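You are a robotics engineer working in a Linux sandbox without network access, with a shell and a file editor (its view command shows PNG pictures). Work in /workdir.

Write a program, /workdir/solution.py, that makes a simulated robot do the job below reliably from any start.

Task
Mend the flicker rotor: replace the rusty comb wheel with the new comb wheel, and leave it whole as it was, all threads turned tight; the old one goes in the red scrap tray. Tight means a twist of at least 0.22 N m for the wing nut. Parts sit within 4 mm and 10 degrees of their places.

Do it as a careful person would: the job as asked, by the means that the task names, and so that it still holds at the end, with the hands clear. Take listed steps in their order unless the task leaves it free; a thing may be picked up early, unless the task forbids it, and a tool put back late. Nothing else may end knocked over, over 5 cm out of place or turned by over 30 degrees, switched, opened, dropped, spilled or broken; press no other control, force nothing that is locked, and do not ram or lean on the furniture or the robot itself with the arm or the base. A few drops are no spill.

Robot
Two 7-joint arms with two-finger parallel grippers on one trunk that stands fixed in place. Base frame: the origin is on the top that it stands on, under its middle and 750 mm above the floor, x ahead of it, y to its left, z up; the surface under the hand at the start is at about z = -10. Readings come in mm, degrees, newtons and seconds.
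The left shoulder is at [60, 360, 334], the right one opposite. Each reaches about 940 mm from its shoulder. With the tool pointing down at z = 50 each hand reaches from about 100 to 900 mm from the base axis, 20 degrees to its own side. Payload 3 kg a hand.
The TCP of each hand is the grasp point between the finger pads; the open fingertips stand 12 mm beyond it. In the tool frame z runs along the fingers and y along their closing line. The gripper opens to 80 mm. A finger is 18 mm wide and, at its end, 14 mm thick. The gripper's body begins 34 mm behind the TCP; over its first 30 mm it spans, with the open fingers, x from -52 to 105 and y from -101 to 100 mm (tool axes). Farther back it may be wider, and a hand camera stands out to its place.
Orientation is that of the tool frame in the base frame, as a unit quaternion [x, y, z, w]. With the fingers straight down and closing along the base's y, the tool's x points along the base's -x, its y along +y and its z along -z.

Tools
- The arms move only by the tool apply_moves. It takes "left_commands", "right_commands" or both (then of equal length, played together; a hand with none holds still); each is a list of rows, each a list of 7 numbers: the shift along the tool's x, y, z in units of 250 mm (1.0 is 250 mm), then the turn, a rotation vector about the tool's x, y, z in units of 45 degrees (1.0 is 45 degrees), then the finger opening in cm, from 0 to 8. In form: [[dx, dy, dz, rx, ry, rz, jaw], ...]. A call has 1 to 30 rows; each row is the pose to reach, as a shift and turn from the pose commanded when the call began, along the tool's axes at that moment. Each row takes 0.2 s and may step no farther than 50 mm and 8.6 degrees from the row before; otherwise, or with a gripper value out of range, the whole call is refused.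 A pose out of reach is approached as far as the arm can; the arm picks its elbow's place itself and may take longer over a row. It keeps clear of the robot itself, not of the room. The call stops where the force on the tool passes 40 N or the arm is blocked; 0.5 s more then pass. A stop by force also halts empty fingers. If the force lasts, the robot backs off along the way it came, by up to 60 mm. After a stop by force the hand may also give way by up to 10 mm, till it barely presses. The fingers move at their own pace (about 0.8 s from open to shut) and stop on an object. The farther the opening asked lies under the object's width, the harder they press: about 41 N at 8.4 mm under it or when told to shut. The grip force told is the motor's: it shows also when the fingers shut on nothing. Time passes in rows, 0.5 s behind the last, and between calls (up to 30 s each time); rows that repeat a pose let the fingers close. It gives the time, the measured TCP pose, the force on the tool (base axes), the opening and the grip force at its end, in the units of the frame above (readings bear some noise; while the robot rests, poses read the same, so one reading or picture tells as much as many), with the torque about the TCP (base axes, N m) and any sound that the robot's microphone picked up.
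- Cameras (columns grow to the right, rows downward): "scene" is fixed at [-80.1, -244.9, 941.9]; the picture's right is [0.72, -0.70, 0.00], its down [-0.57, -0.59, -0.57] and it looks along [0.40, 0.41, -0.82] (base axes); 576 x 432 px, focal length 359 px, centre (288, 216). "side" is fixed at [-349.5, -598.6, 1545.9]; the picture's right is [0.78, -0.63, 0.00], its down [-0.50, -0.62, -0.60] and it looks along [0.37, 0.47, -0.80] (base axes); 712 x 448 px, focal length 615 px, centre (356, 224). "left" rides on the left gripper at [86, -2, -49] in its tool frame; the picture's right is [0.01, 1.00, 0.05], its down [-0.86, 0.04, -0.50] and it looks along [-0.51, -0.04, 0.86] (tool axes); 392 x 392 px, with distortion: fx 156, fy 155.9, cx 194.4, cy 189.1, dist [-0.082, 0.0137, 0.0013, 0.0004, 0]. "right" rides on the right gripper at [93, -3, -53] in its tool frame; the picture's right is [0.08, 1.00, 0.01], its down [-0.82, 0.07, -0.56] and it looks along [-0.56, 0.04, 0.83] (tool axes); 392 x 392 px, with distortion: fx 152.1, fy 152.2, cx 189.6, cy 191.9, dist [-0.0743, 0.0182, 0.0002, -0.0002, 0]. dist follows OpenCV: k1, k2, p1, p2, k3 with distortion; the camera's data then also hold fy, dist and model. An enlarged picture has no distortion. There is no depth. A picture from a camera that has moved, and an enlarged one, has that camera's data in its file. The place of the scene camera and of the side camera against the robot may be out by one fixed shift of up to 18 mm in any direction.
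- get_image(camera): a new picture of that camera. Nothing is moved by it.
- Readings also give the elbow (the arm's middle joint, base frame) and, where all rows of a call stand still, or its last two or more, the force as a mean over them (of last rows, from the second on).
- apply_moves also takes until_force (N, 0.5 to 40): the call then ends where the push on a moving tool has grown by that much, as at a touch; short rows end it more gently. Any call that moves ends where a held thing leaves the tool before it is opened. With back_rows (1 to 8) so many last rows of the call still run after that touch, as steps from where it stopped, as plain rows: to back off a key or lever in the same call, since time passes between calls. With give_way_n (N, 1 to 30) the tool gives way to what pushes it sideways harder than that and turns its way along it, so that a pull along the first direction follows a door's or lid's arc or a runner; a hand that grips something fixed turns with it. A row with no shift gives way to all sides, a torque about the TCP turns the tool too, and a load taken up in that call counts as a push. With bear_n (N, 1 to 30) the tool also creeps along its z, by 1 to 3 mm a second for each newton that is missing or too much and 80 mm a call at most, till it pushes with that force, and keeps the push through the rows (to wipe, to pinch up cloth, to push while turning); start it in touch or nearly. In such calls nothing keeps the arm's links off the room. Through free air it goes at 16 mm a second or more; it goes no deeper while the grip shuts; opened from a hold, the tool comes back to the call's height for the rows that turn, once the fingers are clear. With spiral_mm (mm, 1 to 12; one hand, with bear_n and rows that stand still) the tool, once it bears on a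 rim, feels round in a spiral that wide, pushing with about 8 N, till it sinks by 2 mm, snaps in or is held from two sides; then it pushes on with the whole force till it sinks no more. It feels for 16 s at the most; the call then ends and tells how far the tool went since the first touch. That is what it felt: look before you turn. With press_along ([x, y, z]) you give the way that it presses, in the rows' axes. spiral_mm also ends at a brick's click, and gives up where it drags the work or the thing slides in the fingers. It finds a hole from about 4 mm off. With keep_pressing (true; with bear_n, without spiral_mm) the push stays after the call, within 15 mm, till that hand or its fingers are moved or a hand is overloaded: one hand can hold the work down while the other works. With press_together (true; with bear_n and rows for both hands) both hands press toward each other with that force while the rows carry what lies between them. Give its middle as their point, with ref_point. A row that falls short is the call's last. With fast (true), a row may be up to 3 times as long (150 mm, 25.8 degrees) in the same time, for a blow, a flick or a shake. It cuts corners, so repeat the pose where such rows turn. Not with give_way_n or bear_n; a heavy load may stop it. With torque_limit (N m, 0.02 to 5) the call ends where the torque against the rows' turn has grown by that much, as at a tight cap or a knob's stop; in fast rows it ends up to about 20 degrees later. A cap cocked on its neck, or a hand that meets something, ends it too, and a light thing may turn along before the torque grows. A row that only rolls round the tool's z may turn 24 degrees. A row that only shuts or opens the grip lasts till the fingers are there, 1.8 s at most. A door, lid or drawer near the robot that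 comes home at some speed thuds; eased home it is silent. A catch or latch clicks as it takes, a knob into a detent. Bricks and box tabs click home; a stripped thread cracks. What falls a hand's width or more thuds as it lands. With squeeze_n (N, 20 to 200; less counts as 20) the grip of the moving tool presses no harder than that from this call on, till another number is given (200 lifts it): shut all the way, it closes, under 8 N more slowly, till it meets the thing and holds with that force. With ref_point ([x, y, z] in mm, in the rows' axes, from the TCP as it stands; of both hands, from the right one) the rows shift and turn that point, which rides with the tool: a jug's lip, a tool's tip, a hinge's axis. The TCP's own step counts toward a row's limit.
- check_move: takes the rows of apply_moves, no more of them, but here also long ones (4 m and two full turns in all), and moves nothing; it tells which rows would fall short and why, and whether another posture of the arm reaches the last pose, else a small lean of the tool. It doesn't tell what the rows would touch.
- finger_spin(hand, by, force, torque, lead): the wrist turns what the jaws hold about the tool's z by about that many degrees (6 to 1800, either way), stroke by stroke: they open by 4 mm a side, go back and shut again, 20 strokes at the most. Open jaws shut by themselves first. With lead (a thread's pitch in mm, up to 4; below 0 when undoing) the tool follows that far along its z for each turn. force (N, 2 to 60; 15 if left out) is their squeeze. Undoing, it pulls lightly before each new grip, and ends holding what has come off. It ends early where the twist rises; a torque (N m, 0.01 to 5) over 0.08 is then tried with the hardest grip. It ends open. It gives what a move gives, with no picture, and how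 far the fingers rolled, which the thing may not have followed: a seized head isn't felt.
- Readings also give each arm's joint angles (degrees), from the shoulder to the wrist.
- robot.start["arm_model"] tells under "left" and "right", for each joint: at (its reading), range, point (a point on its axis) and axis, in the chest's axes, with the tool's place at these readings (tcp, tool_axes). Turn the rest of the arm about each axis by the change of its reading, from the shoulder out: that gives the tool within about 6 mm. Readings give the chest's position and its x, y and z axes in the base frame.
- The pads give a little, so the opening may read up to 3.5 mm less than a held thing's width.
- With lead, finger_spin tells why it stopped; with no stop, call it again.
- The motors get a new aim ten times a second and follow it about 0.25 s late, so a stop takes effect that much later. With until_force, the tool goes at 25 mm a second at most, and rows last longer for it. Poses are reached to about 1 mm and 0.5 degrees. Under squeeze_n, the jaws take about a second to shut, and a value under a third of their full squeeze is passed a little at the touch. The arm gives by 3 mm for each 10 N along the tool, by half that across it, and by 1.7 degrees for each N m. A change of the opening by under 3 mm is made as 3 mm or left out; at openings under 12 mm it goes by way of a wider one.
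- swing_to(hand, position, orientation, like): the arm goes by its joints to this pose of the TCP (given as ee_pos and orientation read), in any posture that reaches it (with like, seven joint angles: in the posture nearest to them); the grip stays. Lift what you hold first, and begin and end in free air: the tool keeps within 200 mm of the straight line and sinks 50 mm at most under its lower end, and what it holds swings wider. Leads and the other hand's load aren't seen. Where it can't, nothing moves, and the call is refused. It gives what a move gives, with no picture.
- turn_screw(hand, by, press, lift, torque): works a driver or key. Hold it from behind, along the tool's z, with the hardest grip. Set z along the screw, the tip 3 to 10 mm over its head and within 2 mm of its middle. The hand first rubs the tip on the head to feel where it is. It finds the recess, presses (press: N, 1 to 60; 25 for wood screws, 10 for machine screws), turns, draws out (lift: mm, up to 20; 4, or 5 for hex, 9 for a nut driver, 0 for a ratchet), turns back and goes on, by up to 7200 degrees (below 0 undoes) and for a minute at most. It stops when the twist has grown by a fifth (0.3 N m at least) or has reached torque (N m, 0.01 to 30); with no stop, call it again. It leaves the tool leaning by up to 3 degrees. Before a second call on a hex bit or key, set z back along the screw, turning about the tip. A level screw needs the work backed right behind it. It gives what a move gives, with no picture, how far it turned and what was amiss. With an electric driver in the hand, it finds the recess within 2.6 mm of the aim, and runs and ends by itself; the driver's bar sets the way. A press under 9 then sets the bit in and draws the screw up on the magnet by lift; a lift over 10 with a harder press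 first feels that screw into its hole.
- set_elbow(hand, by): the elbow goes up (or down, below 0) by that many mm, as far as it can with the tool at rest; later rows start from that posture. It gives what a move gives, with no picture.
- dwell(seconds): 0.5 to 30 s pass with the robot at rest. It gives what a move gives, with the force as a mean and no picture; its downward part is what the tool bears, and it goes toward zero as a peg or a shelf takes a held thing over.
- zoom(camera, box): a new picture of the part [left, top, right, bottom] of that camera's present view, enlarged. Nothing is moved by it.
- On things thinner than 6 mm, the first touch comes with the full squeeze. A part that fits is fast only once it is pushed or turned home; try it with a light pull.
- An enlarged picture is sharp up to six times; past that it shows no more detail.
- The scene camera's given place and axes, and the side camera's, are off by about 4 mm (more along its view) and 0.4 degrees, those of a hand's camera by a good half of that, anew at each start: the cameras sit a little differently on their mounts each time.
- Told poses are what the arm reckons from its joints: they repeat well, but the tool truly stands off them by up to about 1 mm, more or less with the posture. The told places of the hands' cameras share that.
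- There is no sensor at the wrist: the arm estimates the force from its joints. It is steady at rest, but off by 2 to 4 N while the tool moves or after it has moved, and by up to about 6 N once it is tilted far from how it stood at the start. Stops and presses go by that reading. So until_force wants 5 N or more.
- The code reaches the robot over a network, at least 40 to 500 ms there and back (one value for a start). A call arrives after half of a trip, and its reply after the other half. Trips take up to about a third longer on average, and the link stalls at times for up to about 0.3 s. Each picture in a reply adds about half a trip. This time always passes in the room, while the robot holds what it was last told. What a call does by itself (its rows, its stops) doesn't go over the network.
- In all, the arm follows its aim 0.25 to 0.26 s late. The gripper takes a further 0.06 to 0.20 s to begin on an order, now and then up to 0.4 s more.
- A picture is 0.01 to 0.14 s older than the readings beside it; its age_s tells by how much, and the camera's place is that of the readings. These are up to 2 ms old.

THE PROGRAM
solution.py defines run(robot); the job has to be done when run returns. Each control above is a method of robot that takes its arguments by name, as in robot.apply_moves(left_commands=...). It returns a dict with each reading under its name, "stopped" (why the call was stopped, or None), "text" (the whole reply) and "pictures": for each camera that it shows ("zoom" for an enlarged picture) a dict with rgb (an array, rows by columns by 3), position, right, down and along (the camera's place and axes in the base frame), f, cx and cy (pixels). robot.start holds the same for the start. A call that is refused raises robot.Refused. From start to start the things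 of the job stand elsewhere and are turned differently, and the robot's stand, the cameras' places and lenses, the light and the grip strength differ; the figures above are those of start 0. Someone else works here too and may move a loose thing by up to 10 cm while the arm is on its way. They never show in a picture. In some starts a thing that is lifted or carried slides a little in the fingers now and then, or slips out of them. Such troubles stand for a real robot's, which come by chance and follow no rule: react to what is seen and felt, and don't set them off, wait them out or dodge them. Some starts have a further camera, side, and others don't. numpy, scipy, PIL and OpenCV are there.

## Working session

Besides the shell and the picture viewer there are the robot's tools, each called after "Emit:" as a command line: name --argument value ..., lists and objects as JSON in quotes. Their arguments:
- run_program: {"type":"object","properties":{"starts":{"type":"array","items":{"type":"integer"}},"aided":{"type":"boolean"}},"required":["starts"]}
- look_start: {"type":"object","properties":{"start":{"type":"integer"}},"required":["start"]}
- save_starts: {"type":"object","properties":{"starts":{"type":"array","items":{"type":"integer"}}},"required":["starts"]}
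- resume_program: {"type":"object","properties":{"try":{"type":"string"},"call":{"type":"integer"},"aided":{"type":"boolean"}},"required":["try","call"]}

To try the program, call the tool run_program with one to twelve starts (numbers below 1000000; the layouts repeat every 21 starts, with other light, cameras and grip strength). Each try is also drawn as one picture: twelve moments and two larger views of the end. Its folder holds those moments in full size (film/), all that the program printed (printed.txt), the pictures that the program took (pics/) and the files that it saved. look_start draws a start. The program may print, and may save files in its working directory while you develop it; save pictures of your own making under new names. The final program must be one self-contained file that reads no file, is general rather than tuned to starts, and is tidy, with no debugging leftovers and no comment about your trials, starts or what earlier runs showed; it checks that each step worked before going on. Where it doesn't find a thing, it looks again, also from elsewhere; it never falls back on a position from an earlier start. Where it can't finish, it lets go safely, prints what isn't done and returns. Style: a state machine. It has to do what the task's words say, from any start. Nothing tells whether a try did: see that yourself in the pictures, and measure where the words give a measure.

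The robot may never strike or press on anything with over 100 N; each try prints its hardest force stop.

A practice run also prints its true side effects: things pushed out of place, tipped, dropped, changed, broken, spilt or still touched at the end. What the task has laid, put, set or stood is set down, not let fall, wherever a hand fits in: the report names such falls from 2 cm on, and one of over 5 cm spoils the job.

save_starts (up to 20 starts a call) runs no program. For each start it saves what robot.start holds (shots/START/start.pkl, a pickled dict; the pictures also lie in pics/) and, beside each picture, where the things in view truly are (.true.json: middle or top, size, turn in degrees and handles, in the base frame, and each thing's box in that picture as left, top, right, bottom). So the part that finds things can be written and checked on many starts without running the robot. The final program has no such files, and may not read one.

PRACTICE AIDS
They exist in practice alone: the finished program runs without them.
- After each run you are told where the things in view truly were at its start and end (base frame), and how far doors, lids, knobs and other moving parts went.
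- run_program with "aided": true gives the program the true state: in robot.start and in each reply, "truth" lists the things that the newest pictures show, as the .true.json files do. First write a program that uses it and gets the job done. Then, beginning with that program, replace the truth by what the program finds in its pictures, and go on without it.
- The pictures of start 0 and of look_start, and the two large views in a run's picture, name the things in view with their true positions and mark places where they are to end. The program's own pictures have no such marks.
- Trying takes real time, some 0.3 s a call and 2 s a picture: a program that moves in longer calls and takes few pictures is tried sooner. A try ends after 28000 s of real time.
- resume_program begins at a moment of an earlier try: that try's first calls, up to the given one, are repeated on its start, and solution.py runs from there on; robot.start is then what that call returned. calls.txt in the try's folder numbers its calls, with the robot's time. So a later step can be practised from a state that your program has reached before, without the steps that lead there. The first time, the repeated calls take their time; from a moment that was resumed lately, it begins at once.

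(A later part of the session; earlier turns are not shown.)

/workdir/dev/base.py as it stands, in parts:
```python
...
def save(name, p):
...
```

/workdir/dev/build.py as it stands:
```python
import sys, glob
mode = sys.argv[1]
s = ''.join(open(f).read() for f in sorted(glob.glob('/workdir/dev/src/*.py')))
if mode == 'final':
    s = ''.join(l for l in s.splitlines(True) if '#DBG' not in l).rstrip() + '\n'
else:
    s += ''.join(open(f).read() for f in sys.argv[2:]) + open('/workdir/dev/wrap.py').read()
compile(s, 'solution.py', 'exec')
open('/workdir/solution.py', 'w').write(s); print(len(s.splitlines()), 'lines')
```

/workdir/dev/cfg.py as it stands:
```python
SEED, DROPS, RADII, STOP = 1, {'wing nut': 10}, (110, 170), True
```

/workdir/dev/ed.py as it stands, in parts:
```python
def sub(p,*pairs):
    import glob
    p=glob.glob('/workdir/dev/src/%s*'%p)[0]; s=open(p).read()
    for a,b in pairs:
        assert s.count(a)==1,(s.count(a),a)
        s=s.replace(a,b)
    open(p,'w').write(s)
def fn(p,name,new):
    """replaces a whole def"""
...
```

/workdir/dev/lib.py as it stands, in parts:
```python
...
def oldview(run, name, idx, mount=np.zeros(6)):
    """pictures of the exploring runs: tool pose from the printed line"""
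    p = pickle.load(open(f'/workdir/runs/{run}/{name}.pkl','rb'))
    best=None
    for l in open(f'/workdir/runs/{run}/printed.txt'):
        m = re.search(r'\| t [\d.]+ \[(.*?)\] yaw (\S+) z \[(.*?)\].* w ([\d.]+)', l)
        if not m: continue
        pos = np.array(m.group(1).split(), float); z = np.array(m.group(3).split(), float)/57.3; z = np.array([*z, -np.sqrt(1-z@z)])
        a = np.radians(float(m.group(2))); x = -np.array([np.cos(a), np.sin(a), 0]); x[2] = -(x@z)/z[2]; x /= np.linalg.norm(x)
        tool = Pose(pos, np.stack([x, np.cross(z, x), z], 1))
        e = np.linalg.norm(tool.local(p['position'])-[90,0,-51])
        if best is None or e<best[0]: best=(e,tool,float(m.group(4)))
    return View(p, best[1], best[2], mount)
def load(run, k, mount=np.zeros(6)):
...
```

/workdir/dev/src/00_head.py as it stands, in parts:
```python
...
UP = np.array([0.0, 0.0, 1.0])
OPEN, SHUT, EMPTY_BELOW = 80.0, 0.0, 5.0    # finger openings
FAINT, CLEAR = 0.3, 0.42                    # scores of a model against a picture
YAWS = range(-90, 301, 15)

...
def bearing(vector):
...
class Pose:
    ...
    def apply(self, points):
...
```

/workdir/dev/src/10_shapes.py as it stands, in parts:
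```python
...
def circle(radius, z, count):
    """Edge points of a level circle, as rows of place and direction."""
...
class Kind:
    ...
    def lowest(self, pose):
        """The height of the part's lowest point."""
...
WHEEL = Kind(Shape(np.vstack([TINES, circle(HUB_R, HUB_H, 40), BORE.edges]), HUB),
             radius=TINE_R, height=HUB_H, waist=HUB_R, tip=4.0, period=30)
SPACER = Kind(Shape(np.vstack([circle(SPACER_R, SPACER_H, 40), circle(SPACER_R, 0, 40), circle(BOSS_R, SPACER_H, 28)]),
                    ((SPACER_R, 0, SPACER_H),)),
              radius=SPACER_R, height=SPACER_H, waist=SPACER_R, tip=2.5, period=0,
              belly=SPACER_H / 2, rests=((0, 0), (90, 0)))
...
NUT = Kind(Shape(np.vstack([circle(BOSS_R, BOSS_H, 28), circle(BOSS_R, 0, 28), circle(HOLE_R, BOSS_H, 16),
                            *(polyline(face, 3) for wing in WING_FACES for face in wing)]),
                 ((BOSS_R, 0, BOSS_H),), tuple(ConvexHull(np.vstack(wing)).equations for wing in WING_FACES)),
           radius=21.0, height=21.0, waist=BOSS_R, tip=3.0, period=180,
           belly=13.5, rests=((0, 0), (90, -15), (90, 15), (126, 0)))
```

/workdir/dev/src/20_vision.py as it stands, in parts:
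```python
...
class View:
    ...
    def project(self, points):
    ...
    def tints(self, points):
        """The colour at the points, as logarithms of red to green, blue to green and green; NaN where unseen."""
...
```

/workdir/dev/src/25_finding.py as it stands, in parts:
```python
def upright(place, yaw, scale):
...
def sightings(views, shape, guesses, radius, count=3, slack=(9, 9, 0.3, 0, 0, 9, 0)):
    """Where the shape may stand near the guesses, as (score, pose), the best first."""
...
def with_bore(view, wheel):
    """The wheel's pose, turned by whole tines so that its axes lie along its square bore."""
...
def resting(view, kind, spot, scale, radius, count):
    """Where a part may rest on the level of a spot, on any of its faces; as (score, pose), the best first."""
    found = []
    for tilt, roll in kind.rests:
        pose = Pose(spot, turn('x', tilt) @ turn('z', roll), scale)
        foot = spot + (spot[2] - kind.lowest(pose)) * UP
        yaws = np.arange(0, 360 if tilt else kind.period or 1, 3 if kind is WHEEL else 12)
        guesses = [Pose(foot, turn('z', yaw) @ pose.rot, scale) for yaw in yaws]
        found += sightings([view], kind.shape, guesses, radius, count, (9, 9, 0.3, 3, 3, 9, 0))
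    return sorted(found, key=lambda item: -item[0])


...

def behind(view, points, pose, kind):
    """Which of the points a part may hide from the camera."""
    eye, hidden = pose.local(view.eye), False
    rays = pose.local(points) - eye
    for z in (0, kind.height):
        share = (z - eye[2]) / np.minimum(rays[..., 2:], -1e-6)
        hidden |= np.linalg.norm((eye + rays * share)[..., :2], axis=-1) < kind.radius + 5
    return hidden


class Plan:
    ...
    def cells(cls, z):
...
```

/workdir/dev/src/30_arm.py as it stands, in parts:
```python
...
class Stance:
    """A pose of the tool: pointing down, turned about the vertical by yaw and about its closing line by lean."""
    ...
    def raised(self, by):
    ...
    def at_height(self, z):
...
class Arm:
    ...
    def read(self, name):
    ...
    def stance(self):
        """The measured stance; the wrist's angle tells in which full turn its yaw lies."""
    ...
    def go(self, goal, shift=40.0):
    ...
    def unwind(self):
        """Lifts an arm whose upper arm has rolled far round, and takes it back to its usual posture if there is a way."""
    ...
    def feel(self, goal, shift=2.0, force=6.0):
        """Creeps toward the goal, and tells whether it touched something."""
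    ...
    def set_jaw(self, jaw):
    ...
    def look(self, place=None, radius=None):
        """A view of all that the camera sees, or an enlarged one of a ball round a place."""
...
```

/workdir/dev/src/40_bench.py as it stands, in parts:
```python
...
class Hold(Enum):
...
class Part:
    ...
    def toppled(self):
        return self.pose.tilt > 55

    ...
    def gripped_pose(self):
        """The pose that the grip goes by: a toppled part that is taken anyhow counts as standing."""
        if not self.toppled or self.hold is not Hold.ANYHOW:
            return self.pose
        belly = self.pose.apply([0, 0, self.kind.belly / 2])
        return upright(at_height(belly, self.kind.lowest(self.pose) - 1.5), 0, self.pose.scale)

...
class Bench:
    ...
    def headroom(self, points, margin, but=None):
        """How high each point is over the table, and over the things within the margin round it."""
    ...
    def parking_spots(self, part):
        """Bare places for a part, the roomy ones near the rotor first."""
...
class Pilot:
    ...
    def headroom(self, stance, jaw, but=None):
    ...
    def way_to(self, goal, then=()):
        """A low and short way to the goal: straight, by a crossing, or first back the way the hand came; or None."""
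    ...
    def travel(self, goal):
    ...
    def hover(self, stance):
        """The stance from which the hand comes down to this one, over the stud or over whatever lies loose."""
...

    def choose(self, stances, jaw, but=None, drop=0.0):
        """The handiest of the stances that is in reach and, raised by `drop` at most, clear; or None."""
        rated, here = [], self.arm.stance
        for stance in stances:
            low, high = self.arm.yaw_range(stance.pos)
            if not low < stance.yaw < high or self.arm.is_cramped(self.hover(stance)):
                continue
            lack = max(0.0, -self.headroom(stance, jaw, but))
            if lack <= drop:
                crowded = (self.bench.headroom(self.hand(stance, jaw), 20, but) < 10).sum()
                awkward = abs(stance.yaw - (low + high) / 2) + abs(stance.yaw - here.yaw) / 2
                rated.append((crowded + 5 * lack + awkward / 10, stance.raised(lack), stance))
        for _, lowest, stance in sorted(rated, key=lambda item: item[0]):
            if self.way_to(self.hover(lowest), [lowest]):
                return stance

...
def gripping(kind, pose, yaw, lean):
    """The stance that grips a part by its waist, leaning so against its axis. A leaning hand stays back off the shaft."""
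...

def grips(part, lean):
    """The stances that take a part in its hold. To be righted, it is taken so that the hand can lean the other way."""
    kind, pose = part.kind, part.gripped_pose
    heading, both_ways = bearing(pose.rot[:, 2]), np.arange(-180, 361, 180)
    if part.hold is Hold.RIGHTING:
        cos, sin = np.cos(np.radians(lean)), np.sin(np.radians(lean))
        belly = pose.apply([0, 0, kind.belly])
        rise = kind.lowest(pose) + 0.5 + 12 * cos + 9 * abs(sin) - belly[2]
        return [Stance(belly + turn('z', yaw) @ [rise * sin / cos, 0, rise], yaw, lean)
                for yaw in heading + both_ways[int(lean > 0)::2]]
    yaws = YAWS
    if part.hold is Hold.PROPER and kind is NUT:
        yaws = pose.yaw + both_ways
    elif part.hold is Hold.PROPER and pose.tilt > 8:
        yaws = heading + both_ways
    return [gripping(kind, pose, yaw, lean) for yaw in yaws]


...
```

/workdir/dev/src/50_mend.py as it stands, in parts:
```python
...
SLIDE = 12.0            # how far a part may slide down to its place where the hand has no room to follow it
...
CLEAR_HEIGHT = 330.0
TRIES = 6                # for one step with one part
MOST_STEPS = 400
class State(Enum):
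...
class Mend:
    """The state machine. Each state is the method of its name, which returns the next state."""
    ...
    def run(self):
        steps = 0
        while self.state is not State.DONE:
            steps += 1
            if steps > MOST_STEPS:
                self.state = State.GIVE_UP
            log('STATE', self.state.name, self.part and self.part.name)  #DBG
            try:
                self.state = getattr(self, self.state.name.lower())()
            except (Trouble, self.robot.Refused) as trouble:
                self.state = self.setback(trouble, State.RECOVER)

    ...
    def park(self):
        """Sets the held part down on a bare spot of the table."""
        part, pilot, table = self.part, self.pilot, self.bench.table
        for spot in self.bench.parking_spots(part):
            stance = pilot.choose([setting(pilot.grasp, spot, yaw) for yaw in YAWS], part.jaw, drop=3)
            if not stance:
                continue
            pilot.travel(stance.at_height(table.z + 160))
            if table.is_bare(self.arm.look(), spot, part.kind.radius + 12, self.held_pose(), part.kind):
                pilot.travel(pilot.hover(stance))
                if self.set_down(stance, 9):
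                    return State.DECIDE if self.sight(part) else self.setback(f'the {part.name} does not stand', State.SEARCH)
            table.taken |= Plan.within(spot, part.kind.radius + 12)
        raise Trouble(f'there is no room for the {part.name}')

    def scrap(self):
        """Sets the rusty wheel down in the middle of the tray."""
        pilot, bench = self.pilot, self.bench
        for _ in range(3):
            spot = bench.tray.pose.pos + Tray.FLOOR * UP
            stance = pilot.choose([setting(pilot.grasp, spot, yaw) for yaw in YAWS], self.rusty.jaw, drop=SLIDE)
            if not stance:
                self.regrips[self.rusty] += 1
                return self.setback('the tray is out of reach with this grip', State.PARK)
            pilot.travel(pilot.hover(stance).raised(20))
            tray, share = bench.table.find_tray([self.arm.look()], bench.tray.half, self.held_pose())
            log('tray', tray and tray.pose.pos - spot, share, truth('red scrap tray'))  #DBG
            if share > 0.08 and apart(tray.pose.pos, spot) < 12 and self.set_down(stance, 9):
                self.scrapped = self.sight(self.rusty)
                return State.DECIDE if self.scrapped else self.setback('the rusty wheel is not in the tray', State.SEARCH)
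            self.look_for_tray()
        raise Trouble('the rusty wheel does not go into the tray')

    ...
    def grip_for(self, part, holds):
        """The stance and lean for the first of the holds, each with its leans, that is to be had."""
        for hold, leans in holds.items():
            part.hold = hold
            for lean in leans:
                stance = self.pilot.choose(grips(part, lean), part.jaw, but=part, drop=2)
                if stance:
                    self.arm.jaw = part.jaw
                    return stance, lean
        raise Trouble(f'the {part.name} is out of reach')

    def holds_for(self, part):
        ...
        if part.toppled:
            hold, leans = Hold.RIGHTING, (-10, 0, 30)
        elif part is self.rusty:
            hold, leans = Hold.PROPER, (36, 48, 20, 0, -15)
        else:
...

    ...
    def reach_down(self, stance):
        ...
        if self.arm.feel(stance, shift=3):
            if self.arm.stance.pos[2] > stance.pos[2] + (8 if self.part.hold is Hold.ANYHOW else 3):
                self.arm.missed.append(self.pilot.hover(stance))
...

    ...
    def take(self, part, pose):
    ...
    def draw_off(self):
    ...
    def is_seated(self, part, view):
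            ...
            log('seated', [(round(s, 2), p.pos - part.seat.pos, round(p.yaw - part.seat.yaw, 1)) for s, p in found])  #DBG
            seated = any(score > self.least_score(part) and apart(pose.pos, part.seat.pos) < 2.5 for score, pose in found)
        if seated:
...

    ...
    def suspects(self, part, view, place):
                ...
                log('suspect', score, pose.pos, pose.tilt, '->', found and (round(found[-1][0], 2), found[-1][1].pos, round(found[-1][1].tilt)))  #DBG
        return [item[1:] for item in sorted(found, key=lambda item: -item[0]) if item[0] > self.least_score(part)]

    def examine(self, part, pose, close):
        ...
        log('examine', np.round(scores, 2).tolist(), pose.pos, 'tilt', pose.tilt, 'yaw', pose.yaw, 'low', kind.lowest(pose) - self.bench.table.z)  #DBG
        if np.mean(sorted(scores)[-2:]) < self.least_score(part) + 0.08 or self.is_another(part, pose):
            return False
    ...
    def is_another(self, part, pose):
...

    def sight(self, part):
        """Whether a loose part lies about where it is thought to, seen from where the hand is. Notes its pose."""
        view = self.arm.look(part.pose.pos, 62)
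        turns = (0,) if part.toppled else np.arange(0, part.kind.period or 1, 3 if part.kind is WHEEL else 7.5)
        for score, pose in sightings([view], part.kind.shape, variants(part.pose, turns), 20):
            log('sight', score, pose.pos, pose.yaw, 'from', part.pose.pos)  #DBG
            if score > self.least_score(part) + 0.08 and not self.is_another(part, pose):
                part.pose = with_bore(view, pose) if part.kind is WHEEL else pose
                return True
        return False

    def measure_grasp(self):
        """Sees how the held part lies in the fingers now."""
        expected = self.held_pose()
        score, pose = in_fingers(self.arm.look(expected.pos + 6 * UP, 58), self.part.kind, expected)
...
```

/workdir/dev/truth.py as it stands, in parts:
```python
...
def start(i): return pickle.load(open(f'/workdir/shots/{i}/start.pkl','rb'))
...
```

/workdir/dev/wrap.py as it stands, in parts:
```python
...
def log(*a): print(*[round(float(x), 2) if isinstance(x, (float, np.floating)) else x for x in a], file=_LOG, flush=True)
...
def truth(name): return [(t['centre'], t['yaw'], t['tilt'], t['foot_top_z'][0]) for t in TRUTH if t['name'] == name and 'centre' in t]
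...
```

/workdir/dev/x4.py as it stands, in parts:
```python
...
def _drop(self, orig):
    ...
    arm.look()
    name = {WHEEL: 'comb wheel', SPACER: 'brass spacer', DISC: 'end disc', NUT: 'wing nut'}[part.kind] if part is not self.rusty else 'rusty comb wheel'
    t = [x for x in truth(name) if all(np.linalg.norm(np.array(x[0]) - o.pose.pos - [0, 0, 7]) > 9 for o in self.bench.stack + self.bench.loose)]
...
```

```bash
cd /workdir/dev && cat > /tmp/e.py <<'EOF'
import sys; sys.path.insert(0,'/workdir/dev')
from ed import *
sub('10',("(90, 15), (126, 0)))","(90, 15), (126, 0), (180, 0)))"))
sub('25',("radius, count, (9, 9, 0.3, 3, 3, 9, 0))","radius, count, (9, 9, 0.3, tilt / 30, tilt / 30, 9, 0))"))
fn('40','grips','''
def grips(part, lean):
    """The stances that take a part in its hold.

    A toppled part is taken with the fingers right down on the ground; to be righted, so that the hand can lean toward its foot.
    """
    kind, pose = part.kind, part.gripped_pose
    if part.hold is Hold.RIGHTING:
        belly = at_height(pose.apply([0, 0, kind.belly]), kind.lowest(pose) + 10.5)
        return [Stance(belly, pose.yaw + angle) for angle in (-270, 90, 450)]
    yaws, both_ways = YAWS, np.arange(-180, 361, 180)
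    if part.hold is Hold.PROPER and kind is NUT:
        yaws = pose.yaw + both_ways
    elif part.hold is Hold.PROPER and pose.tilt > 8:
        yaws = bearing(pose.rot[:, 2]) + both_ways
    return [gripping(kind, pose, yaw, lean) for yaw in yaws]
''')
sub('40',("self.kind.lowest(self.pose) - 1.5), 0","self.kind.lowest(self.pose) - self.kind.tip - 1.5), 0"))
fn('50','sight','''
    def sight(self, part):
        """Whether a loose part lies about where it is thought to, seen from where the hand is. Notes its pose."""
        kind, last = part.kind, part.pose
        view = self.arm.look(last.pos, 62)
        found = sightings([view], kind.shape, [last], 20, 1)
        found += resting(view, kind, at_height(last.pos, kind.lowest(last)), last.scale, 20, 2)
        for score, pose in sorted(found, key=lambda item: -item[0])[:4]:
            log('sight', score, pose.pos, pose.yaw, 'tilt', pose.tilt, 'from', last.pos)  #DBG
            if score > self.least_score(part, pose) + 0.08 and not self.is_another(part, pose):
                part.pose = with_bore(view, pose) if kind is WHEEL else pose
                return True
        return False
''')
fn('50','least_score','''
    def least_score(self, part, pose):
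        """The rusty wheel lacks half of its tines, and a toppled part is easily mistaken."""
        return 0.2 if part is self.rusty else CLEAR if pose.tilt > TOPPLED else FAINT
''')
sub('50',("score > self.least_score(part) and apart","score > self.least_score(part, pose) and apart"),
("if item[0] > self.least_score(part)]","if item[0] > self.least_score(part, item[1])]"),
("< self.least_score(part) + 0.08 or","< self.least_score(part, pose) + 0.08 or"),
("hold, leans = Hold.RIGHTING, (-10, 0, 30)","hold, leans = Hold.RIGHTING, (0,)"),
("part.jaw, but=part, drop=2)","part.jaw, but=part, drop=4 if part.toppled else 2)"),
("(8 if self.part.hold is Hold.ANYHOW else 3)","(3 if self.part.hold is Hold.PROPER else 8)"),
("""        \"\"\"Sets the held part down on a bare spot of the table.\"\"\"
        part, pilot, table = self.part, self.pilot, self.bench.table
""","""        \"\"\"Sets the held part down on a bare spot of the table. One that could not be righted is laid another way round.\"\"\"
        part, pilot, table = self.part, self.pilot, self.bench.table
        yaws = YAWS
        if part.toppled and part.hold is Hold.ANYHOW:
            yaws = [yaw for yaw in YAWS if 50 < abs(yaw - self.arm.stance.yaw) < 130]
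"""),
("for yaw in YAWS], part.jaw, drop=3)","for yaw in yaws], part.jaw, drop=5)"),
("TRIES = 6 ","TRIES = 8 "))
sub('40',("self.pose.tilt > 55","self.pose.tilt > TOPPLED"))
sub('00',("YAWS = range","TOPPLED = 55.0                              # the tilt from which a part counts as lying\nYAWS = range"))
EOF
python3 /tmp/e.py && cat > x7.py <<'EOF'

# dev harness: topples parts on purpose
import random
_r7 = random.Random(SEED)
_park = Mend.park
_left7 = Counter(TOPPLE)
def _topple(self):
    part, pilot, arm = self.part, self.pilot, self.arm
    if self.state is State.GIVE_UP or part.hold is not Hold.PROPER: return _park(self)
    if _left7[part.name] <= 0:
        if sum(_left7.values()) <= 0: print('all topples recovered'); return State.GIVE_UP
        self.fell = None
        return _park(self)
    _left7[part.name] -= 1; self.troubles.clear(); self.fell = part
    for spot in self.bench.parking_spots(part):
        yaws = list(YAWS); _r7.shuffle(yaws)
        lean = _r7.uniform(62, 80) if part.kind is NUT else 80
        for y in yaws[:8]:
            s = pilot.choose([Stance(spot + 14 * UP, y, lean)], part.jaw, drop=40)
            if s: break
        if s: break
    s = s.raised(max(0, -pilot.headroom(s, part.jaw)) + 4)
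    pilot.travel(pilot.hover(s)); arm.feel(s)
    arm.set_jaw(part.jaw + 10); arm.go(pilot.hover(s).raised(30)); arm.go(replace(arm.stance, lean=45))
    arm.look()
    name = {SPACER: 'brass spacer', NUT: 'wing nut'}[part.kind]
    msg = ('TOPPLE', part.name, [x[1:3] for x in truth(name) if x[0][2] < 30]); log(*msg); print(*msg)
    pilot.held = None; part.pose = upright(spot, 0, part.seat.scale); self.bench.loose.append(part)
    return State.SEARCH
Mend.park = _topple
_dec = Mend.decide
def _decide(self):
    if not self.pilot.held and self.part in self.bench.loose and getattr(self, 'fell', None) is self.part: self.arm.unwind(); return State.PICK_UP
    return _dec(self)
Mend.decide = _decide
_gf = Mend.grip_for
def _gf2(self, part, holds):
    r = _gf(self, part, holds); log('HOLD', part.hold.name, r[1], 'tilt', part.pose.tilt)
    if part.hold is not Hold.PROPER: print('  ', part.hold.name, round(part.pose.tilt), end=' ')
    return r
Mend.grip_for = _gf2
EOF
echo "SEED, TOPPLE = 1, {'wing nut': 8, 'upper spacer': 3}" > cfg.py; python3 build.py dev cfg.py x7.py
```

```text
1762 lines
```

Emit:
run_program --starts '[10]' --aided true

```text
start 10: the program ran to its end; ended at 482 s after 326 calls; force stops 0; side effects: none; picture: runs/031_start10/film.png
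truly, at the start (base frame, mm): comb wheel middle [315.0, -46.0, 60.0], turned -92.0 degrees; comb wheel middle [336.0, 236.0, 5.0], turned -103.0 degrees; comb wheel middle [315.0, -46.0, 112.0], turned -92.0 degrees; end disc middle [315.0, -46.0, 122.0], turned -92.0 degrees; wing nut middle [315.0, -46.0, 136.0], turned 5.0 degrees; rusty comb wheel middle [315.0, -46.0, 86.0], turned -92.0 degrees; red scrap tray inside top [270.0, -299.0, 1.0], turned -48.0 degrees; leaflet middle [547.0, -145.0, 129.0], turned -94.0 degrees; red scrap tray middle [270.0, -299.0, 12.0], turned -48.0 degrees
truly, at the end (base frame, mm): comb wheel middle [315.0, -46.0, 60.0], turned -92.0 degrees; comb wheel middle [336.0, 236.0, 5.0], turned -103.0 degrees; comb wheel middle [315.0, -46.0, 112.0], turned -92.0 degrees; end disc middle [315.0, -46.0, 122.0], turned -92.0 degrees; wing nut middle [279.0, 108.0, 5.0], turned -53.0 degrees; rusty comb wheel middle [315.0, -46.0, 86.0], turned -92.0 degrees; red scrap tray inside top [270.0, -299.0, 1.0], turned -48.0 degrees; leaflet middle [547.0, -145.0, 129.0], turned -94.0 degrees
TOPPLE wing nut [(-109.0, 0)]
TOPPLE wing nut [(1.0, 0)]
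TOPPLE wing nut [(-8.0, 0)]
PICK_UP wing nut : the fingers are empty
   ANYHOW 90 PICK_UP wing nut : the wing nut lies badly
   RIGHTING 90 PICK_UP wing nut : the wing nut lies badly
PARK wing nut : no way leads there
PARK wing nut : no way leads there
PARK wing nut : no way leads there
PARK wing nut : no way leads there
PARK wing nut : no way leads there
PARK wing nut : no way leads there
PARK wing nut : no way leads there
PARK wing nut : no way leads there
Giving up: no way leads there. Not done: scrapping the rusty wheel, rebuilding the rotor with the new wheel, tightening the wing nut
```

```bash
cd /workdir/dev && cat > lg <<'EOF'
#!/bin/bash
# lg run pattern before after [nth]
f=/workdir/runs/$1/log.txt; n=$(grep -n -- "$2" $f | sed -n "${5:-1}p" | cut -d: -f1)
sed -n "$((n-$3)),$((n+$4))p" $f | grep -v "^suspect\| zoom v\|get_image" | sed "s/ J [-0-9 ]*/ /; s/right hand would fall short: //; s/ F \[[^]]*\] Tz [-0-9.]*//; s/'until_force': /uf/; s/  */ /g" | cut -c1-${W:-170}
EOF
chmod +x lg; ./lg 031_start10 "HOLD RIGHTING" 22 30
```

```text
sight 0.72 [298.3 92.8 5.2] 22.78 tilt 90.01 from [298. 93. 5.1]
 235 apply 1 t 376.5 [300.3 86.5 53.4] yaw 135.2 lean 0.0 w 58.0 
 236 apply 16 {uf6.0} t 380.7 [300.6 87. 9.8] yaw 135.2 lean 0.0 w 58.0 stopped in row 16 TOUCH
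 237 apply 1 t 381.6 [300.6 86.7 10.9] yaw 135.2 lean 0.0 w 58.0 
 238 apply 1 t 383.5 [300.3 86.7 10.5] yaw 135.2 lean -0.1 w 35.5 
 239 apply 11 {uf28} t 386.4 [301. 86.9 63.8] yaw 135.2 lean -0.1 w 35.5 
TROUBLE PICK_UP the wing nut lies badly
STATE PARK wing nut
 242 apply 3 t 388.6 [301.1 86.2 157.8] yaw 135.1 lean -0.1 w 35.5 
 243 apply 10 t 391.3 [279.9 112.9 157. ] yaw 60.3 lean -0.2 w 35.5 
bare 0 221 221 [0.0, -0.019999999552965164, -0.07999999821186066]
 246 apply 3 t 393.4 [280. 111.9 63.2] yaw 59.7 lean -0.1 w 35.5 
 247 apply 1 t 394.3 [279.9 112.1 55.3] yaw 59.6 lean -0.3 w 35.5 
 248 apply 17 {uf6.0} t 398.6 [279.5 112.1 9.9] yaw 60.1 lean -0.1 w 35.3 stopped in row 17 TOUCH
set down [-0.3 -0.3 -5.5] 0.0
 249 apply 1 t 400.2 [279.5 112.1 9.9] yaw 60.1 lean -0.1 w 58.3 
 250 apply 5 t 401.9 [279.8 112. 73.1] yaw 60.1 lean -0.1 w 58.3 
sight 0.86 [287.6 114. 5.5] -52.72 tilt 90.21 from [279.7 111.7 -2.7]
STATE DECIDE wing nut
STATE PICK_UP wing nut
HOLD RIGHTING 0 tilt 90.21
 254 apply 1 t 405.7 [280. 112.9 81.9] yaw 60.1 lean -0.0 w 58.3 
 255 apply 3 t 407.1 [277.9 106.2 82.9] yaw 37.2 lean 0.1 w 58.3 
 256 apply 1 t 408.0 [277.9 106.6 63.3] yaw 37.6 lean 0.1 w 58.3 
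sight 0.86 [287.4 114.1 5.4] -52.9 tilt 90.29 from [287.6 114. 5.5]
 258 apply 1 t 410.8 [277.4 105.5 52.7] yaw 36.9 lean 0.3 w 58.3 
 259 apply 16 {uf6.0} t 415.3 [277.3 107. 9.8] yaw 37.4 lean -0.4 w 58.3 stopped in row 16 TOUCH
 260 apply 1 t 416.2 [277.2 106.8 10.8] yaw 37.4 lean -0.4 w 58.3 
 261 apply 1 t 418.1 [277.2 106.8 10.7] yaw 37.4 lean -0.4 w 37.6 
 262 apply 11 {uf28} t 421.1 [277.3 106.7 63.6] yaw 37.4 lean -0.4 w 37.6 
TROUBLE PICK_UP the wing nut lies badly
STATE PARK wing nut
 264 check row 8, 9 (row 8: the arm would meet the other arm; short by 0.0 mm and 5.0 degrees; no clear posture reaches the last pose from here; it does
 265 check row 15, 16 (row 15: the arm would meet the other arm; short by 41.0 mm and 0.0 degrees; no clear posture reaches the last pose from here; it 
 266 check row 18, 19 (row 18: the arm would meet the other arm; short by 14.0 mm and 0.0 degrees; no clear posture reaches the last pose from here; it 
 267 check row 19, 20 (row 19: the arm would meet the other arm; short by 14.0 mm and 0.0 degrees; no clear posture reaches the last pose from here; it 
TROUBLE PARK no way leads there
STATE RECOVER wing nut
 268 apply 3 {uf25} t 424.0 [277.6 106.7 78.2] yaw 37.4 lean -0.4 w 37.6 
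STATE DECIDE wing nut
STATE PARK wing nut
 270 check row 8, 9 (row 8: the arm would meet the other arm; short by 0.0 mm and 5.0 degrees; no clear posture reaches the last pose from here; it does
 271 check row 15, 16 (row 15: the arm would meet the other arm; short by 40.0 mm and 0.0 degrees; no clear posture reaches the last pose from here; it 
 272 check row 18, 19 (row 18: the arm would meet the other arm; short by 14.0 mm and 0.0 degrees; no clear posture reaches the last pose from here; it 
 273 check row 19, 20 (row 19: the arm would meet the other arm; short by 14.0 mm and 0.0 degrees; no clear posture reaches the last pose from here; it 
TROUBLE PARK no way leads there
STATE RECOVER wing nut
 274 apply 3 {uf25} t 427.1 [277.4 106.6 93.3] yaw 37.4 lean -0.4 w 37.6 
STATE DECIDE wing nut
STATE PARK wing nut
```

```bash
cd /workdir/dev && cat > /tmp/e.py <<'EOF'
import sys; sys.path.insert(0,'/workdir/dev')
from ed import *
sub('40',('''    def choose(self, stances, jaw, but=None, drop=0.0):
        """The handiest of the stances that is in reach and, raised by `drop` at most, clear; or None."""
''','''    def choose(self, stances, jaw, but=None, drop=0.0, above=0.0):
        """The handiest of the stances that is clear, if raised by `drop` at most, and in reach; or None.

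        The hand is to come down to it from `above` higher than it hovers.
        """
'''),
("self.way_to(self.hover(lowest), [lowest])","self.way_to(self.hover(stance).raised(above), [lowest])"))
sub('50',("part.jaw, drop=5)","part.jaw, drop=5, above=90)"),
("pilot.travel(stance.at_height(table.z + 160))","pilot.travel(pilot.hover(stance).raised(90))"),
("self.rusty.jaw, drop=SLIDE)","self.rusty.jaw, drop=SLIDE, above=20)"))
EOF
python3 /tmp/e.py && python3 - <<'EOF'
s=open('/workdir/dev/x7.py').read()
s=s.replace("""    for spot in self.bench.parking_spots(part):
        yaws""","""    _park(self)
    if part.kind is NUT:
        part.hold = Hold.ANYHOW
        s = pilot.choose([gripping(NUT, part.pose, part.pose.yaw + a, 0).raised(3) for a in (-270, -90, 90, 270)], part.jaw, but=part, drop=4)
    else: s = pilot.choose([gripping(SPACER, part.pose, a, -20) for a in YAWS], part.jaw, but=part, drop=4)
    arm.jaw = part.jaw; pilot.travel(pilot.hover(s)); arm.feel(s); arm.set_jaw(SHUT); self.take(part, part.pose); self.draw_off()
    for spot in self.bench.parking_spots(part):
        yaws""").replace("else 80","else 70")
open('/workdir/dev/x7.py','w').write(s)
EOF
echo "SEED, TOPPLE = 1, {'wing nut': 6, 'upper spacer': 3}" > cfg.py; python3 build.py dev cfg.py x7.py
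```

```text
1771 lines
```

Emit:
run_program --starts '[11]' --aided true

```text
start 11: the program ran to its end; ended at 264 s after 205 calls; force stops 0; side effects: rotor nut is still touched; picture: runs/032_start11/film.png
truly, at the start (base frame, mm): comb wheel middle [298.0, 179.0, 64.0], turned -87.0 degrees; comb wheel middle [312.0, 292.0, 6.0], turned -104.0 degrees; comb wheel middle [298.0, 179.0, 118.0], turned -87.0 degrees; end disc middle [298.0, 179.0, 129.0], turned -87.0 degrees; wing nut middle [298.0, 179.0, 143.0], turned -69.0 degrees; rusty comb wheel middle [298.0, 179.0, 91.0], turned -87.0 degrees; red scrap tray inside top [259.0, -202.0, 2.0], turned -130.0 degrees; leaflet middle [541.0, 162.0, 131.0], turned -88.0 degrees
truly, at the end (base frame, mm): comb wheel middle [298.0, 179.0, 64.0], turned -87.0 degrees; brass spacer middle [298.0, 179.0, 77.0], turned -87.0 degrees; comb wheel middle [312.0, 292.0, 6.0], turned -104.0 degrees; brass spacer middle [298.0, 179.0, 105.0], turned -87.0 degrees; comb wheel middle [298.0, 179.0, 118.0], turned -87.0 degrees; end disc middle [298.0, 179.0, 129.0], turned -87.0 degrees; wing nut middle [302.0, 19.0, 149.0], turned -44.0 degrees; rusty comb wheel middle [298.0, 179.0, 91.0], turned -87.0 degrees; red scrap tray inside top [259.0, -202.0, 2.0], turned -130.0 degrees; red scrap tray middle [259.0, -202.0, 13.0], turned -130.0 degrees; leaflet middle [541.0, 162.0, 131.0], turned -88.0 degrees
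TOPPLE wing nut [(-121.0, 125)]
   RIGHTING 125 PICK_UP wing nut : the wing nut lies badly
   RIGHTING 92 PICK_UP wing nut : the wing nut lies badly
CRASH ValueError('cannot reshape array of size 0 into shape (0,newaxis,2)')
```

```bash
cd /workdir/dev && ./lg 032_start11 "HOLD RIGHTING" 0 70 | grep -v "apply [2-9] t"
```

```text
HOLD RIGHTING 0 tilt 125.16
sight 0.78 [236.3 23.5 12.7] 60.05 tilt 125.16 from [235.8 23.9 12.9]
 174 apply 1 t 218.9 [245.6 18.2 55.5] yaw 150.2 lean -0.1 w 59.8 
 175 apply 16 {uf6.0} t 222.7 [245.5 18. 10.4] yaw 150.2 lean 0.0 w 59.8 
 176 apply 1 t 224.4 [245.3 18. 10.4] yaw 150.2 lean 0.0 w 41.3 
 177 apply 11 {uf28} t 227.3 [245.8 17.9 64.6] yaw 150.2 lean 0.0 w 41.3 
TROUBLE PICK_UP the wing nut lies badly
STATE PARK wing nut
 181 apply 10 t 231.8 [303.3 19.4 154.5] yaw 209.6 lean 51.7 w 41.3 
bare 0 221 11 [-0.12999999523162842, 0.20000000298023224, -0.07000000029802322]
 185 apply 1 t 234.3 [303.7 20.6 56.5] yaw 210.2 lean 52.2 w 41.3 
 186 apply 17 {uf6.0} t 238.6 [303.7 20.1 12.6] yaw 210.3 lean 52.2 w 41.3 stopped in row 17 TOUCH
set down [ 0.4 0.2 -5.7] 0.0
 187 apply 1 t 239.8 [303.9 20.1 12.6] yaw 210.2 lean 52.2 w 60.2 
sight 0.75 [298.4 14.1 7.7] 118.92 tilt 91.88 from [296.4 16.2 -0.8]
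STATE DECIDE wing nut
STATE PICK_UP wing nut
HOLD RIGHTING 0 tilt 91.88
 192 apply 1 t 245.1 [303.7 19.7 88.1] yaw 210.2 lean 52.1 w 60.2 
 194 apply 1 t 247.9 [310.5 20.3 65.3] yaw 209.0 lean 0.2 w 60.2 
sight 0.82 [298.9 14.5 7.6] 118.01 tilt 91.88 from [298.4 14.1 7.7]
 196 apply 1 t 250.3 [310.4 21.5 55.2] yaw 207.9 lean 0.3 w 60.2 
 197 apply 16 {uf6.0} t 254.4 [310.5 21.4 10.5] yaw 207.9 lean 0.1 w 60.2 stopped in row 16 TOUCH
 198 apply 1 t 255.2 [310.5 21.6 11.6] yaw 208.0 lean -0.0 w 60.2 
 199 apply 1 t 256.8 [310.5 21.8 11.5] yaw 207.9 lean -0.1 w 39.5 
 200 apply 11 {uf28} t 259.6 [310.8 21.2 65.7] yaw 208.0 lean -0.1 w 39.5 
TROUBLE PICK_UP the wing nut lies badly
STATE PARK wing nut
Traceback (most recent call last):
 File "solution.py", line 1769, in run
 try: _run(_Spy(robot))
 ~~~~^^^^^^^^^^^^^
 File "solution.py", line 1687, in run
 Mend(robot).run()
 ~~~~~~~~~~~~~~~^^
 File "solution.py", line 1118, in run
 self.state = getattr(self, self.state.name.lower())()
 ~~~~~~~~~~~~~~~~~~~~~~~~~~~~~~~~~~~~~~^^
 File "solution.py", line 1697, in _topple
 if self.state is State.GIVE_UP or part.hold is not Hold.PROPER: return _park(self)
 ~~~~~^^^^^^
 File "solution.py", line 1261, in park
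 if table.is_bare(self.arm.look(), spot, part.kind.radius + 12, self.held_pose(), part.kind):
 ~~~~~~~~~~~~~^^^^^^^^^^^^^^^^^^^^^^^^^^^^^^^^^^^^^^^^^^^^^^^^^^^^^^^^^^^^^^^^^^^^^^^^^^^
 File "solution.py", line 607, in is_bare
 tints = view.tints(cells[~behind(view, cells, held, kind)])
 File "solution.py", line 287, in tints
 red, green, blue = np.moveaxis(np.log(self.sample(cv2.GaussianBlur(self.rgb, (0, 0), 0.8), pixels) + 6), -1, 0)
 ~~~~~~~~~~~^^^^^^^^^^^^^^^^^^^^^^^^^^^^^^^^^^^^^^^^^^^^^^^^^
 File "solution.py", line 280, in sample
 grid = pixels.astype(np.float32).reshape(len(pixels), -1, 2)
ValueError: cannot reshape array of size 0 into shape (0,newaxis,2)

real 242.69 cpu 35.82
```

```bash
cd /workdir/dev && cat > /tmp/e.py <<'EOF'
import sys; sys.path.insert(0,'/workdir/dev')
from ed import *
fn('25','behind','''
def behind(view, points, pose, kind):
    """Which of the points a part may hide from the camera."""
    rims = np.vstack([circle(kind.radius + 5, z, 16)[:, :3] for z in (0, kind.height)])
    sides = ConvexHull(view.project(pose.apply(rims))).equations
    return (view.project(points) @ sides[:, :2].T + sides[:, 2] < 0).all(-1)
''')
sub('25',("tints = view.tints(cells[~behind(view, cells, held, kind)])","tints = view.tints(cells)[~behind(view, cells, held, kind)]"))
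sub('50',("""            except (Trouble, self.robot.Refused) as trouble:
""","""            except (Trouble, self.robot.Refused, ValueError, IndexError) as trouble:
                if isinstance(trouble, (ValueError, IndexError)) and not isinstance(trouble, self.robot.Refused): log(_tb.format_exc()); print('BUG', end=' ')  #DBG
"""))
EOF
python3 /tmp/e.py; python3 build.py dev cfg.py x7.py
```

```text
1769 lines
```

Emit:
run_program --starts '[11]' --aided true

```text
start 11: the program ran to its end; ended at 339 s after 333 calls; force stops 1, the hardest at 46 N; side effects: none; picture: runs/033_start11/film.png
truly, at the start (base frame, mm): comb wheel middle [298.0, 179.0, 64.0], turned -87.0 degrees; comb wheel middle [312.0, 292.0, 6.0], turned -104.0 degrees; comb wheel middle [298.0, 179.0, 118.0], turned -87.0 degrees; end disc middle [298.0, 179.0, 129.0], turned -87.0 degrees; wing nut middle [298.0, 179.0, 143.0], turned -69.0 degrees; rusty comb wheel middle [298.0, 179.0, 91.0], turned -87.0 degrees; red scrap tray inside top [259.0, -202.0, 2.0], turned -130.0 degrees; leaflet middle [541.0, 162.0, 131.0], turned -88.0 degrees
truly, at the end (base frame, mm): comb wheel middle [298.0, 179.0, 64.0], turned -87.0 degrees; comb wheel middle [312.0, 292.0, 6.0], turned -104.0 degrees; comb wheel middle [298.0, 179.0, 118.0], turned -87.0 degrees; end disc middle [298.0, 179.0, 129.0], turned -87.0 degrees; wing nut middle [456.0, -339.0, 9.0], turned -53.0 degrees; rusty comb wheel middle [298.0, 179.0, 91.0], turned -87.0 degrees; red scrap tray inside top [259.0, -202.0, 2.0], turned -130.0 degrees
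TOPPLE wing nut [(57.0, 125)]
   RIGHTING 125 PICK_UP wing nut : the wing nut lies badly
  return np.nanmean(a, axis, out=out, keepdims=keepdims)
PARK wing nut : there is no room for the wing nut
PARK wing nut : the arm was stopped on its way
PARK wing nut : the arm was stopped on its way
PARK wing nut : there is no room for the wing nut
PARK wing nut : the arm was stopped on its way
PARK wing nut : the arm was stopped on its way
PARK wing nut : the arm was stopped on its way
PARK wing nut : the arm was stopped on its way
Giving up: the arm was stopped on its way. Not done: scrapping the rusty wheel, rebuilding the rotor with the new wheel, tightening the wing nut
```

```bash
cd /workdir/dev && ./lg 033_start11 "lies badly" 0 16; echo; grep "^bare" ../runs/033_start11/log.txt | cut -c1-70; grep -B4 -A1 "stopped on its way" ../runs/033_start11/log.txt | grep -v check | head -22 | cut -c1-260
```

```text
TROUBLE PICK_UP the wing nut lies badly
STATE PARK wing nut
 185 apply 3 t 236.6 [245.6 17.9 155. ] yaw 148.7 lean -0.1 w 41.3 
 186 apply 11 t 239.5 [302.6 19.5 154.9] yaw 209.6 lean 52.2 w 41.3 
bare 0 221 0 [nan, nan, nan]
 190 apply 4 t 241.6 [243.1 23.2 155.3] yaw 180.6 lean 52.1 w 41.3 
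bare 0 221 0 [nan, nan, nan]
 194 apply 6 t 244.1 [352.7 -23.2 155. ] yaw 134.5 lean 51.7 w 41.3 
bare 0 221 0 [nan, nan, nan]
 196 check row 11 (row 11: joint 5 at its end (1 is at the shoulder); short by 5.0 mm and 0.0 degrees; no clear posture reaches the last pose from here;
 197 check row 16 (row 16: joint 5 at its end (1 is at the shoulder); short by 5.0 mm and 0.0 degrees; no clear posture reaches the last pose from here;
 198 check row 8, 9, 10, 11, 12, 13, 20 (row 8: the arm would meet the robot's body; short by 0.0 mm and 4.0 degrees; no clear posture reaches the last 
 199 check row 19 (row 19: joint 5 at its end (1 is at the shoulder); short by 5.0 mm and 0.0 degrees; no clear posture reaches the last pose from here;
 202 apply 10 t 248.0 [370.5 47.5 155.3] yaw 210.2 lean 52.3 w 41.3 

bare 0 221 221 [-0.0, -0.009999999776482582, 0.05000000074505806]
bare 0 221 0 [nan, nan, nan]
bare 0 221 0 [nan, nan, nan]
bare 0 221 0 [nan, nan, nan]
bare 0 221 0 [nan, nan, nan]
bare 0 221 0 [nan, nan, nan]
bare 0 221 0 [nan, nan, nan]
bare 0 221 0 [nan, nan, nan]
bare 0 221 0 [nan, nan, nan]
bare 0 221 0 [nan, nan, nan]
bare 0 221 0 [nan, nan, nan]
bare 0 221 0 [nan, nan, nan]
bare 0 221 0 [nan, nan, nan]
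bare 0 221 0 [nan, nan, nan]
bare 0 221 0 [nan, nan, nan]
    228 apply 8  t 272.7 [ 399.4 -301.7  155.3] yaw 15.0 lean 52.0 F [0.3 1.9 1.1] Tz 0.27 w 41.3 J -13 17 25 129 -7 88
    229 get_image v034 {}
bare 0 221 0 [nan, nan, nan]
    232 apply 5  t 275.3 [ 539.8 -261.2  157.1] yaw 14.9 lean 52.0 F [-0.8  2.2 -0.1] Tz 0.37 w 41.3 J -6 38 22 93 -11 102 the right wrist leant on something, up to 117 N hardest press of base, trunk or arm so far: 67 N stopped in row 5 (right hand): the force
TROUBLE PARK the arm was stopped on its way
STATE RECOVER wing nut
--
    237 apply 1  t 280.1 [ 530.1 -312.5  154.1] yaw 44.9 lean 51.8 F [ 1.1  3.2 -0.8] Tz 0.24 w 41.3 J -6 31 24 106 -31 95 hardest press of base, trunk or arm so far: 67 N
    238 get_image v035 {}
bare 0 221 0 [nan, nan, nan]
    241 apply 2  t 283.4 [ 572.5 -326.8  155.7] yaw 44.6 lean 52.6 F [1.4 2.4 2.4] Tz 0.14 w 41.3 J -4 37 21 96 -33 100 the right wrist leant on something, up to 58 N hardest press of base, trunk or arm so far: 67 N stopped in row 2 (right hand): the arm was b
TROUBLE PARK the arm was stopped on its way
STATE RECOVER wing nut
--
    282 apply 21  t 311.5 [ 572.6 -295.5  171.3] yaw 44.9 lean 52.5 F [3.9 2.3 0.3] Tz 0.04 w 41.3 J 0 36 21 94 -31 102 the right wrist leant on something, up to 47 N hardest press of base, trunk or arm so far: 67 N stopped in row 12 (right hand): the arm was 
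TROUBLE PARK the arm was stopped on its way
STATE RECOVER wing nut
--
    294 apply 15  t 316.2 [ 568.7 -284.2  187.1] yaw 37.4 lean 52.3 F [0.9 2.  1. ] Tz 0.1 w 41.3 J 0 37 20 91 -25 106 the right wrist leant on something, up to 67 N hardest press of base, trunk or arm so far: 67 N stopped in row 3 (right hand): the arm was bl
TROUBLE PARK the arm was stopped on its way
STATE RECOVER wing nut
--
```

View /workdir/runs/033_start11/film.png

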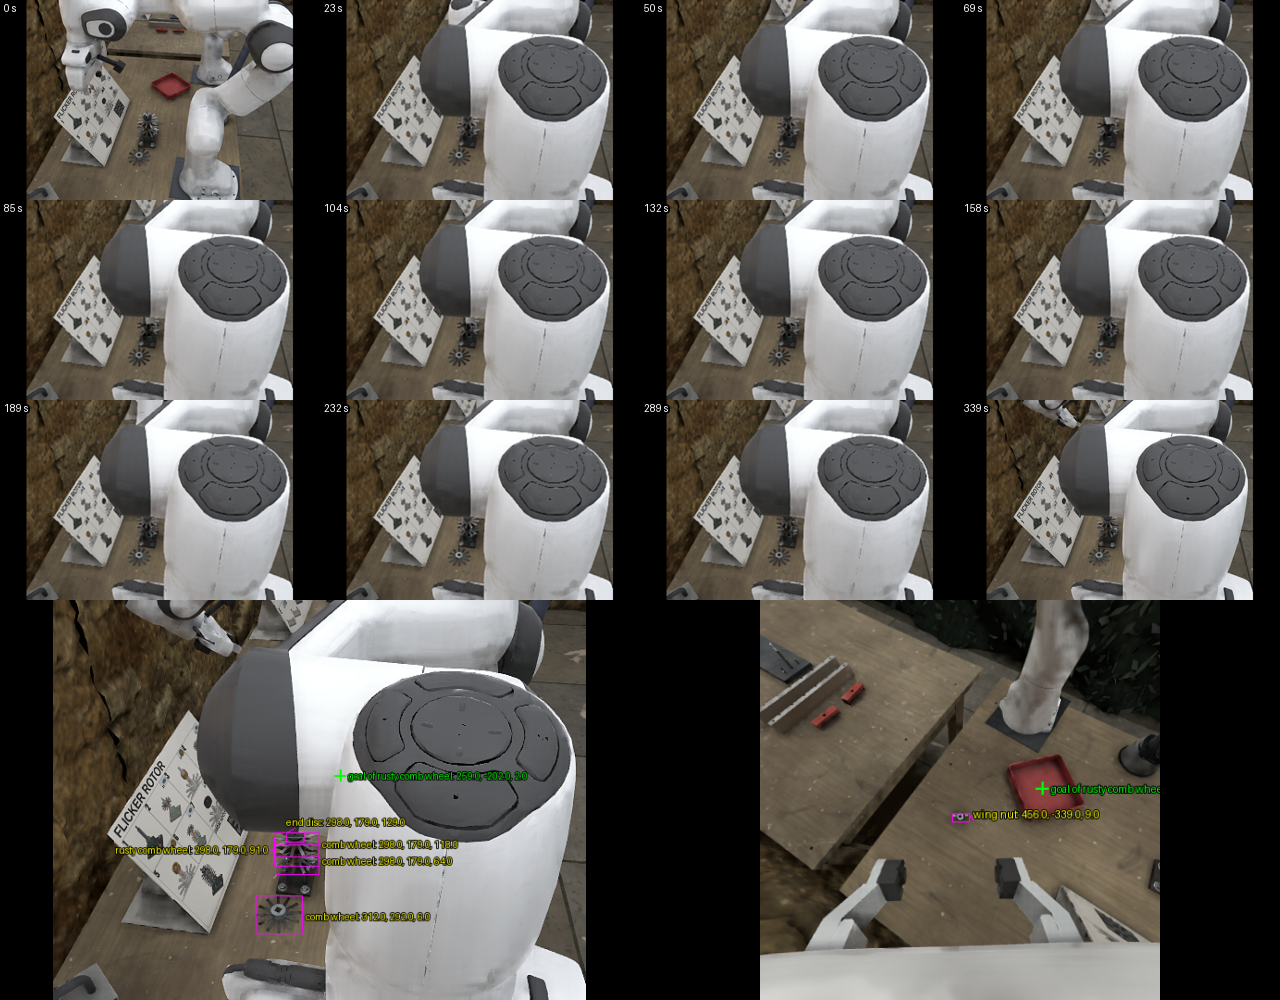

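```bash
cd /workdir/dev && ls ../shots | tr '\n' ' ' && cat > t4.py <<'EOF'
from lib import *
ims=[]
X,Y=np.mgrid[950:-50:-4.0, 700:-700:-4.0]
for s in range(20):
    f=[p for p in (f'/workdir/shots/{s}/start.pkl', f'/workdir/shots/{s+21}/start.pkl') if glob.glob(p)]
    ds=[pickle.load(open(p,'rb')) for p in f]
    out=np.zeros((*X.shape,3),np.uint8)
    for name in ('scene','side'):
      for d in ds[:1] if name=='scene' else ds:
        p=d['pictures'].get(name)
        if not p: continue
        P=np.dstack([X,Y,0*X-5])-p['position']; z=P@np.array(p['along'])
        u=(P@np.array(p['right'])/z*p['f']+p['cx']).astype(np.float32); v=(P@np.array(p['down'])/z*p['f']+p['cy']).astype(np.float32)
        im=cv2.remap(np.asarray(p['rgb']).astype(np.uint8),u,v,cv2.INTER_LINEAR); m=im.any(2)&(z>0); out[m]=im[m]
    out=np.clip(out*1.3,0,255).astype(np.uint8)
    for x,c in ((600,(0,255,0)),(700,(0,255,255))): out[int((950-x)/4),::3]=c
    cv2.putText(out,str(s),(3,240),0,.6,(255,255,0),2); ims.append(out)
from PIL import Image
Image.fromarray(np.vstack([np.hstack(ims[k:k+4]) for k in range(0,20,4)])).save('m.png')
EOF
python3 t4.py
```

```text
0 1 10 11 12 13 14 15 16 17 18 19 2 21 22 23 24 25 26 27 28 29 3 30 31 32 33 34 35 36 37 38 39 4 40 5 6 7 8 9 
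```

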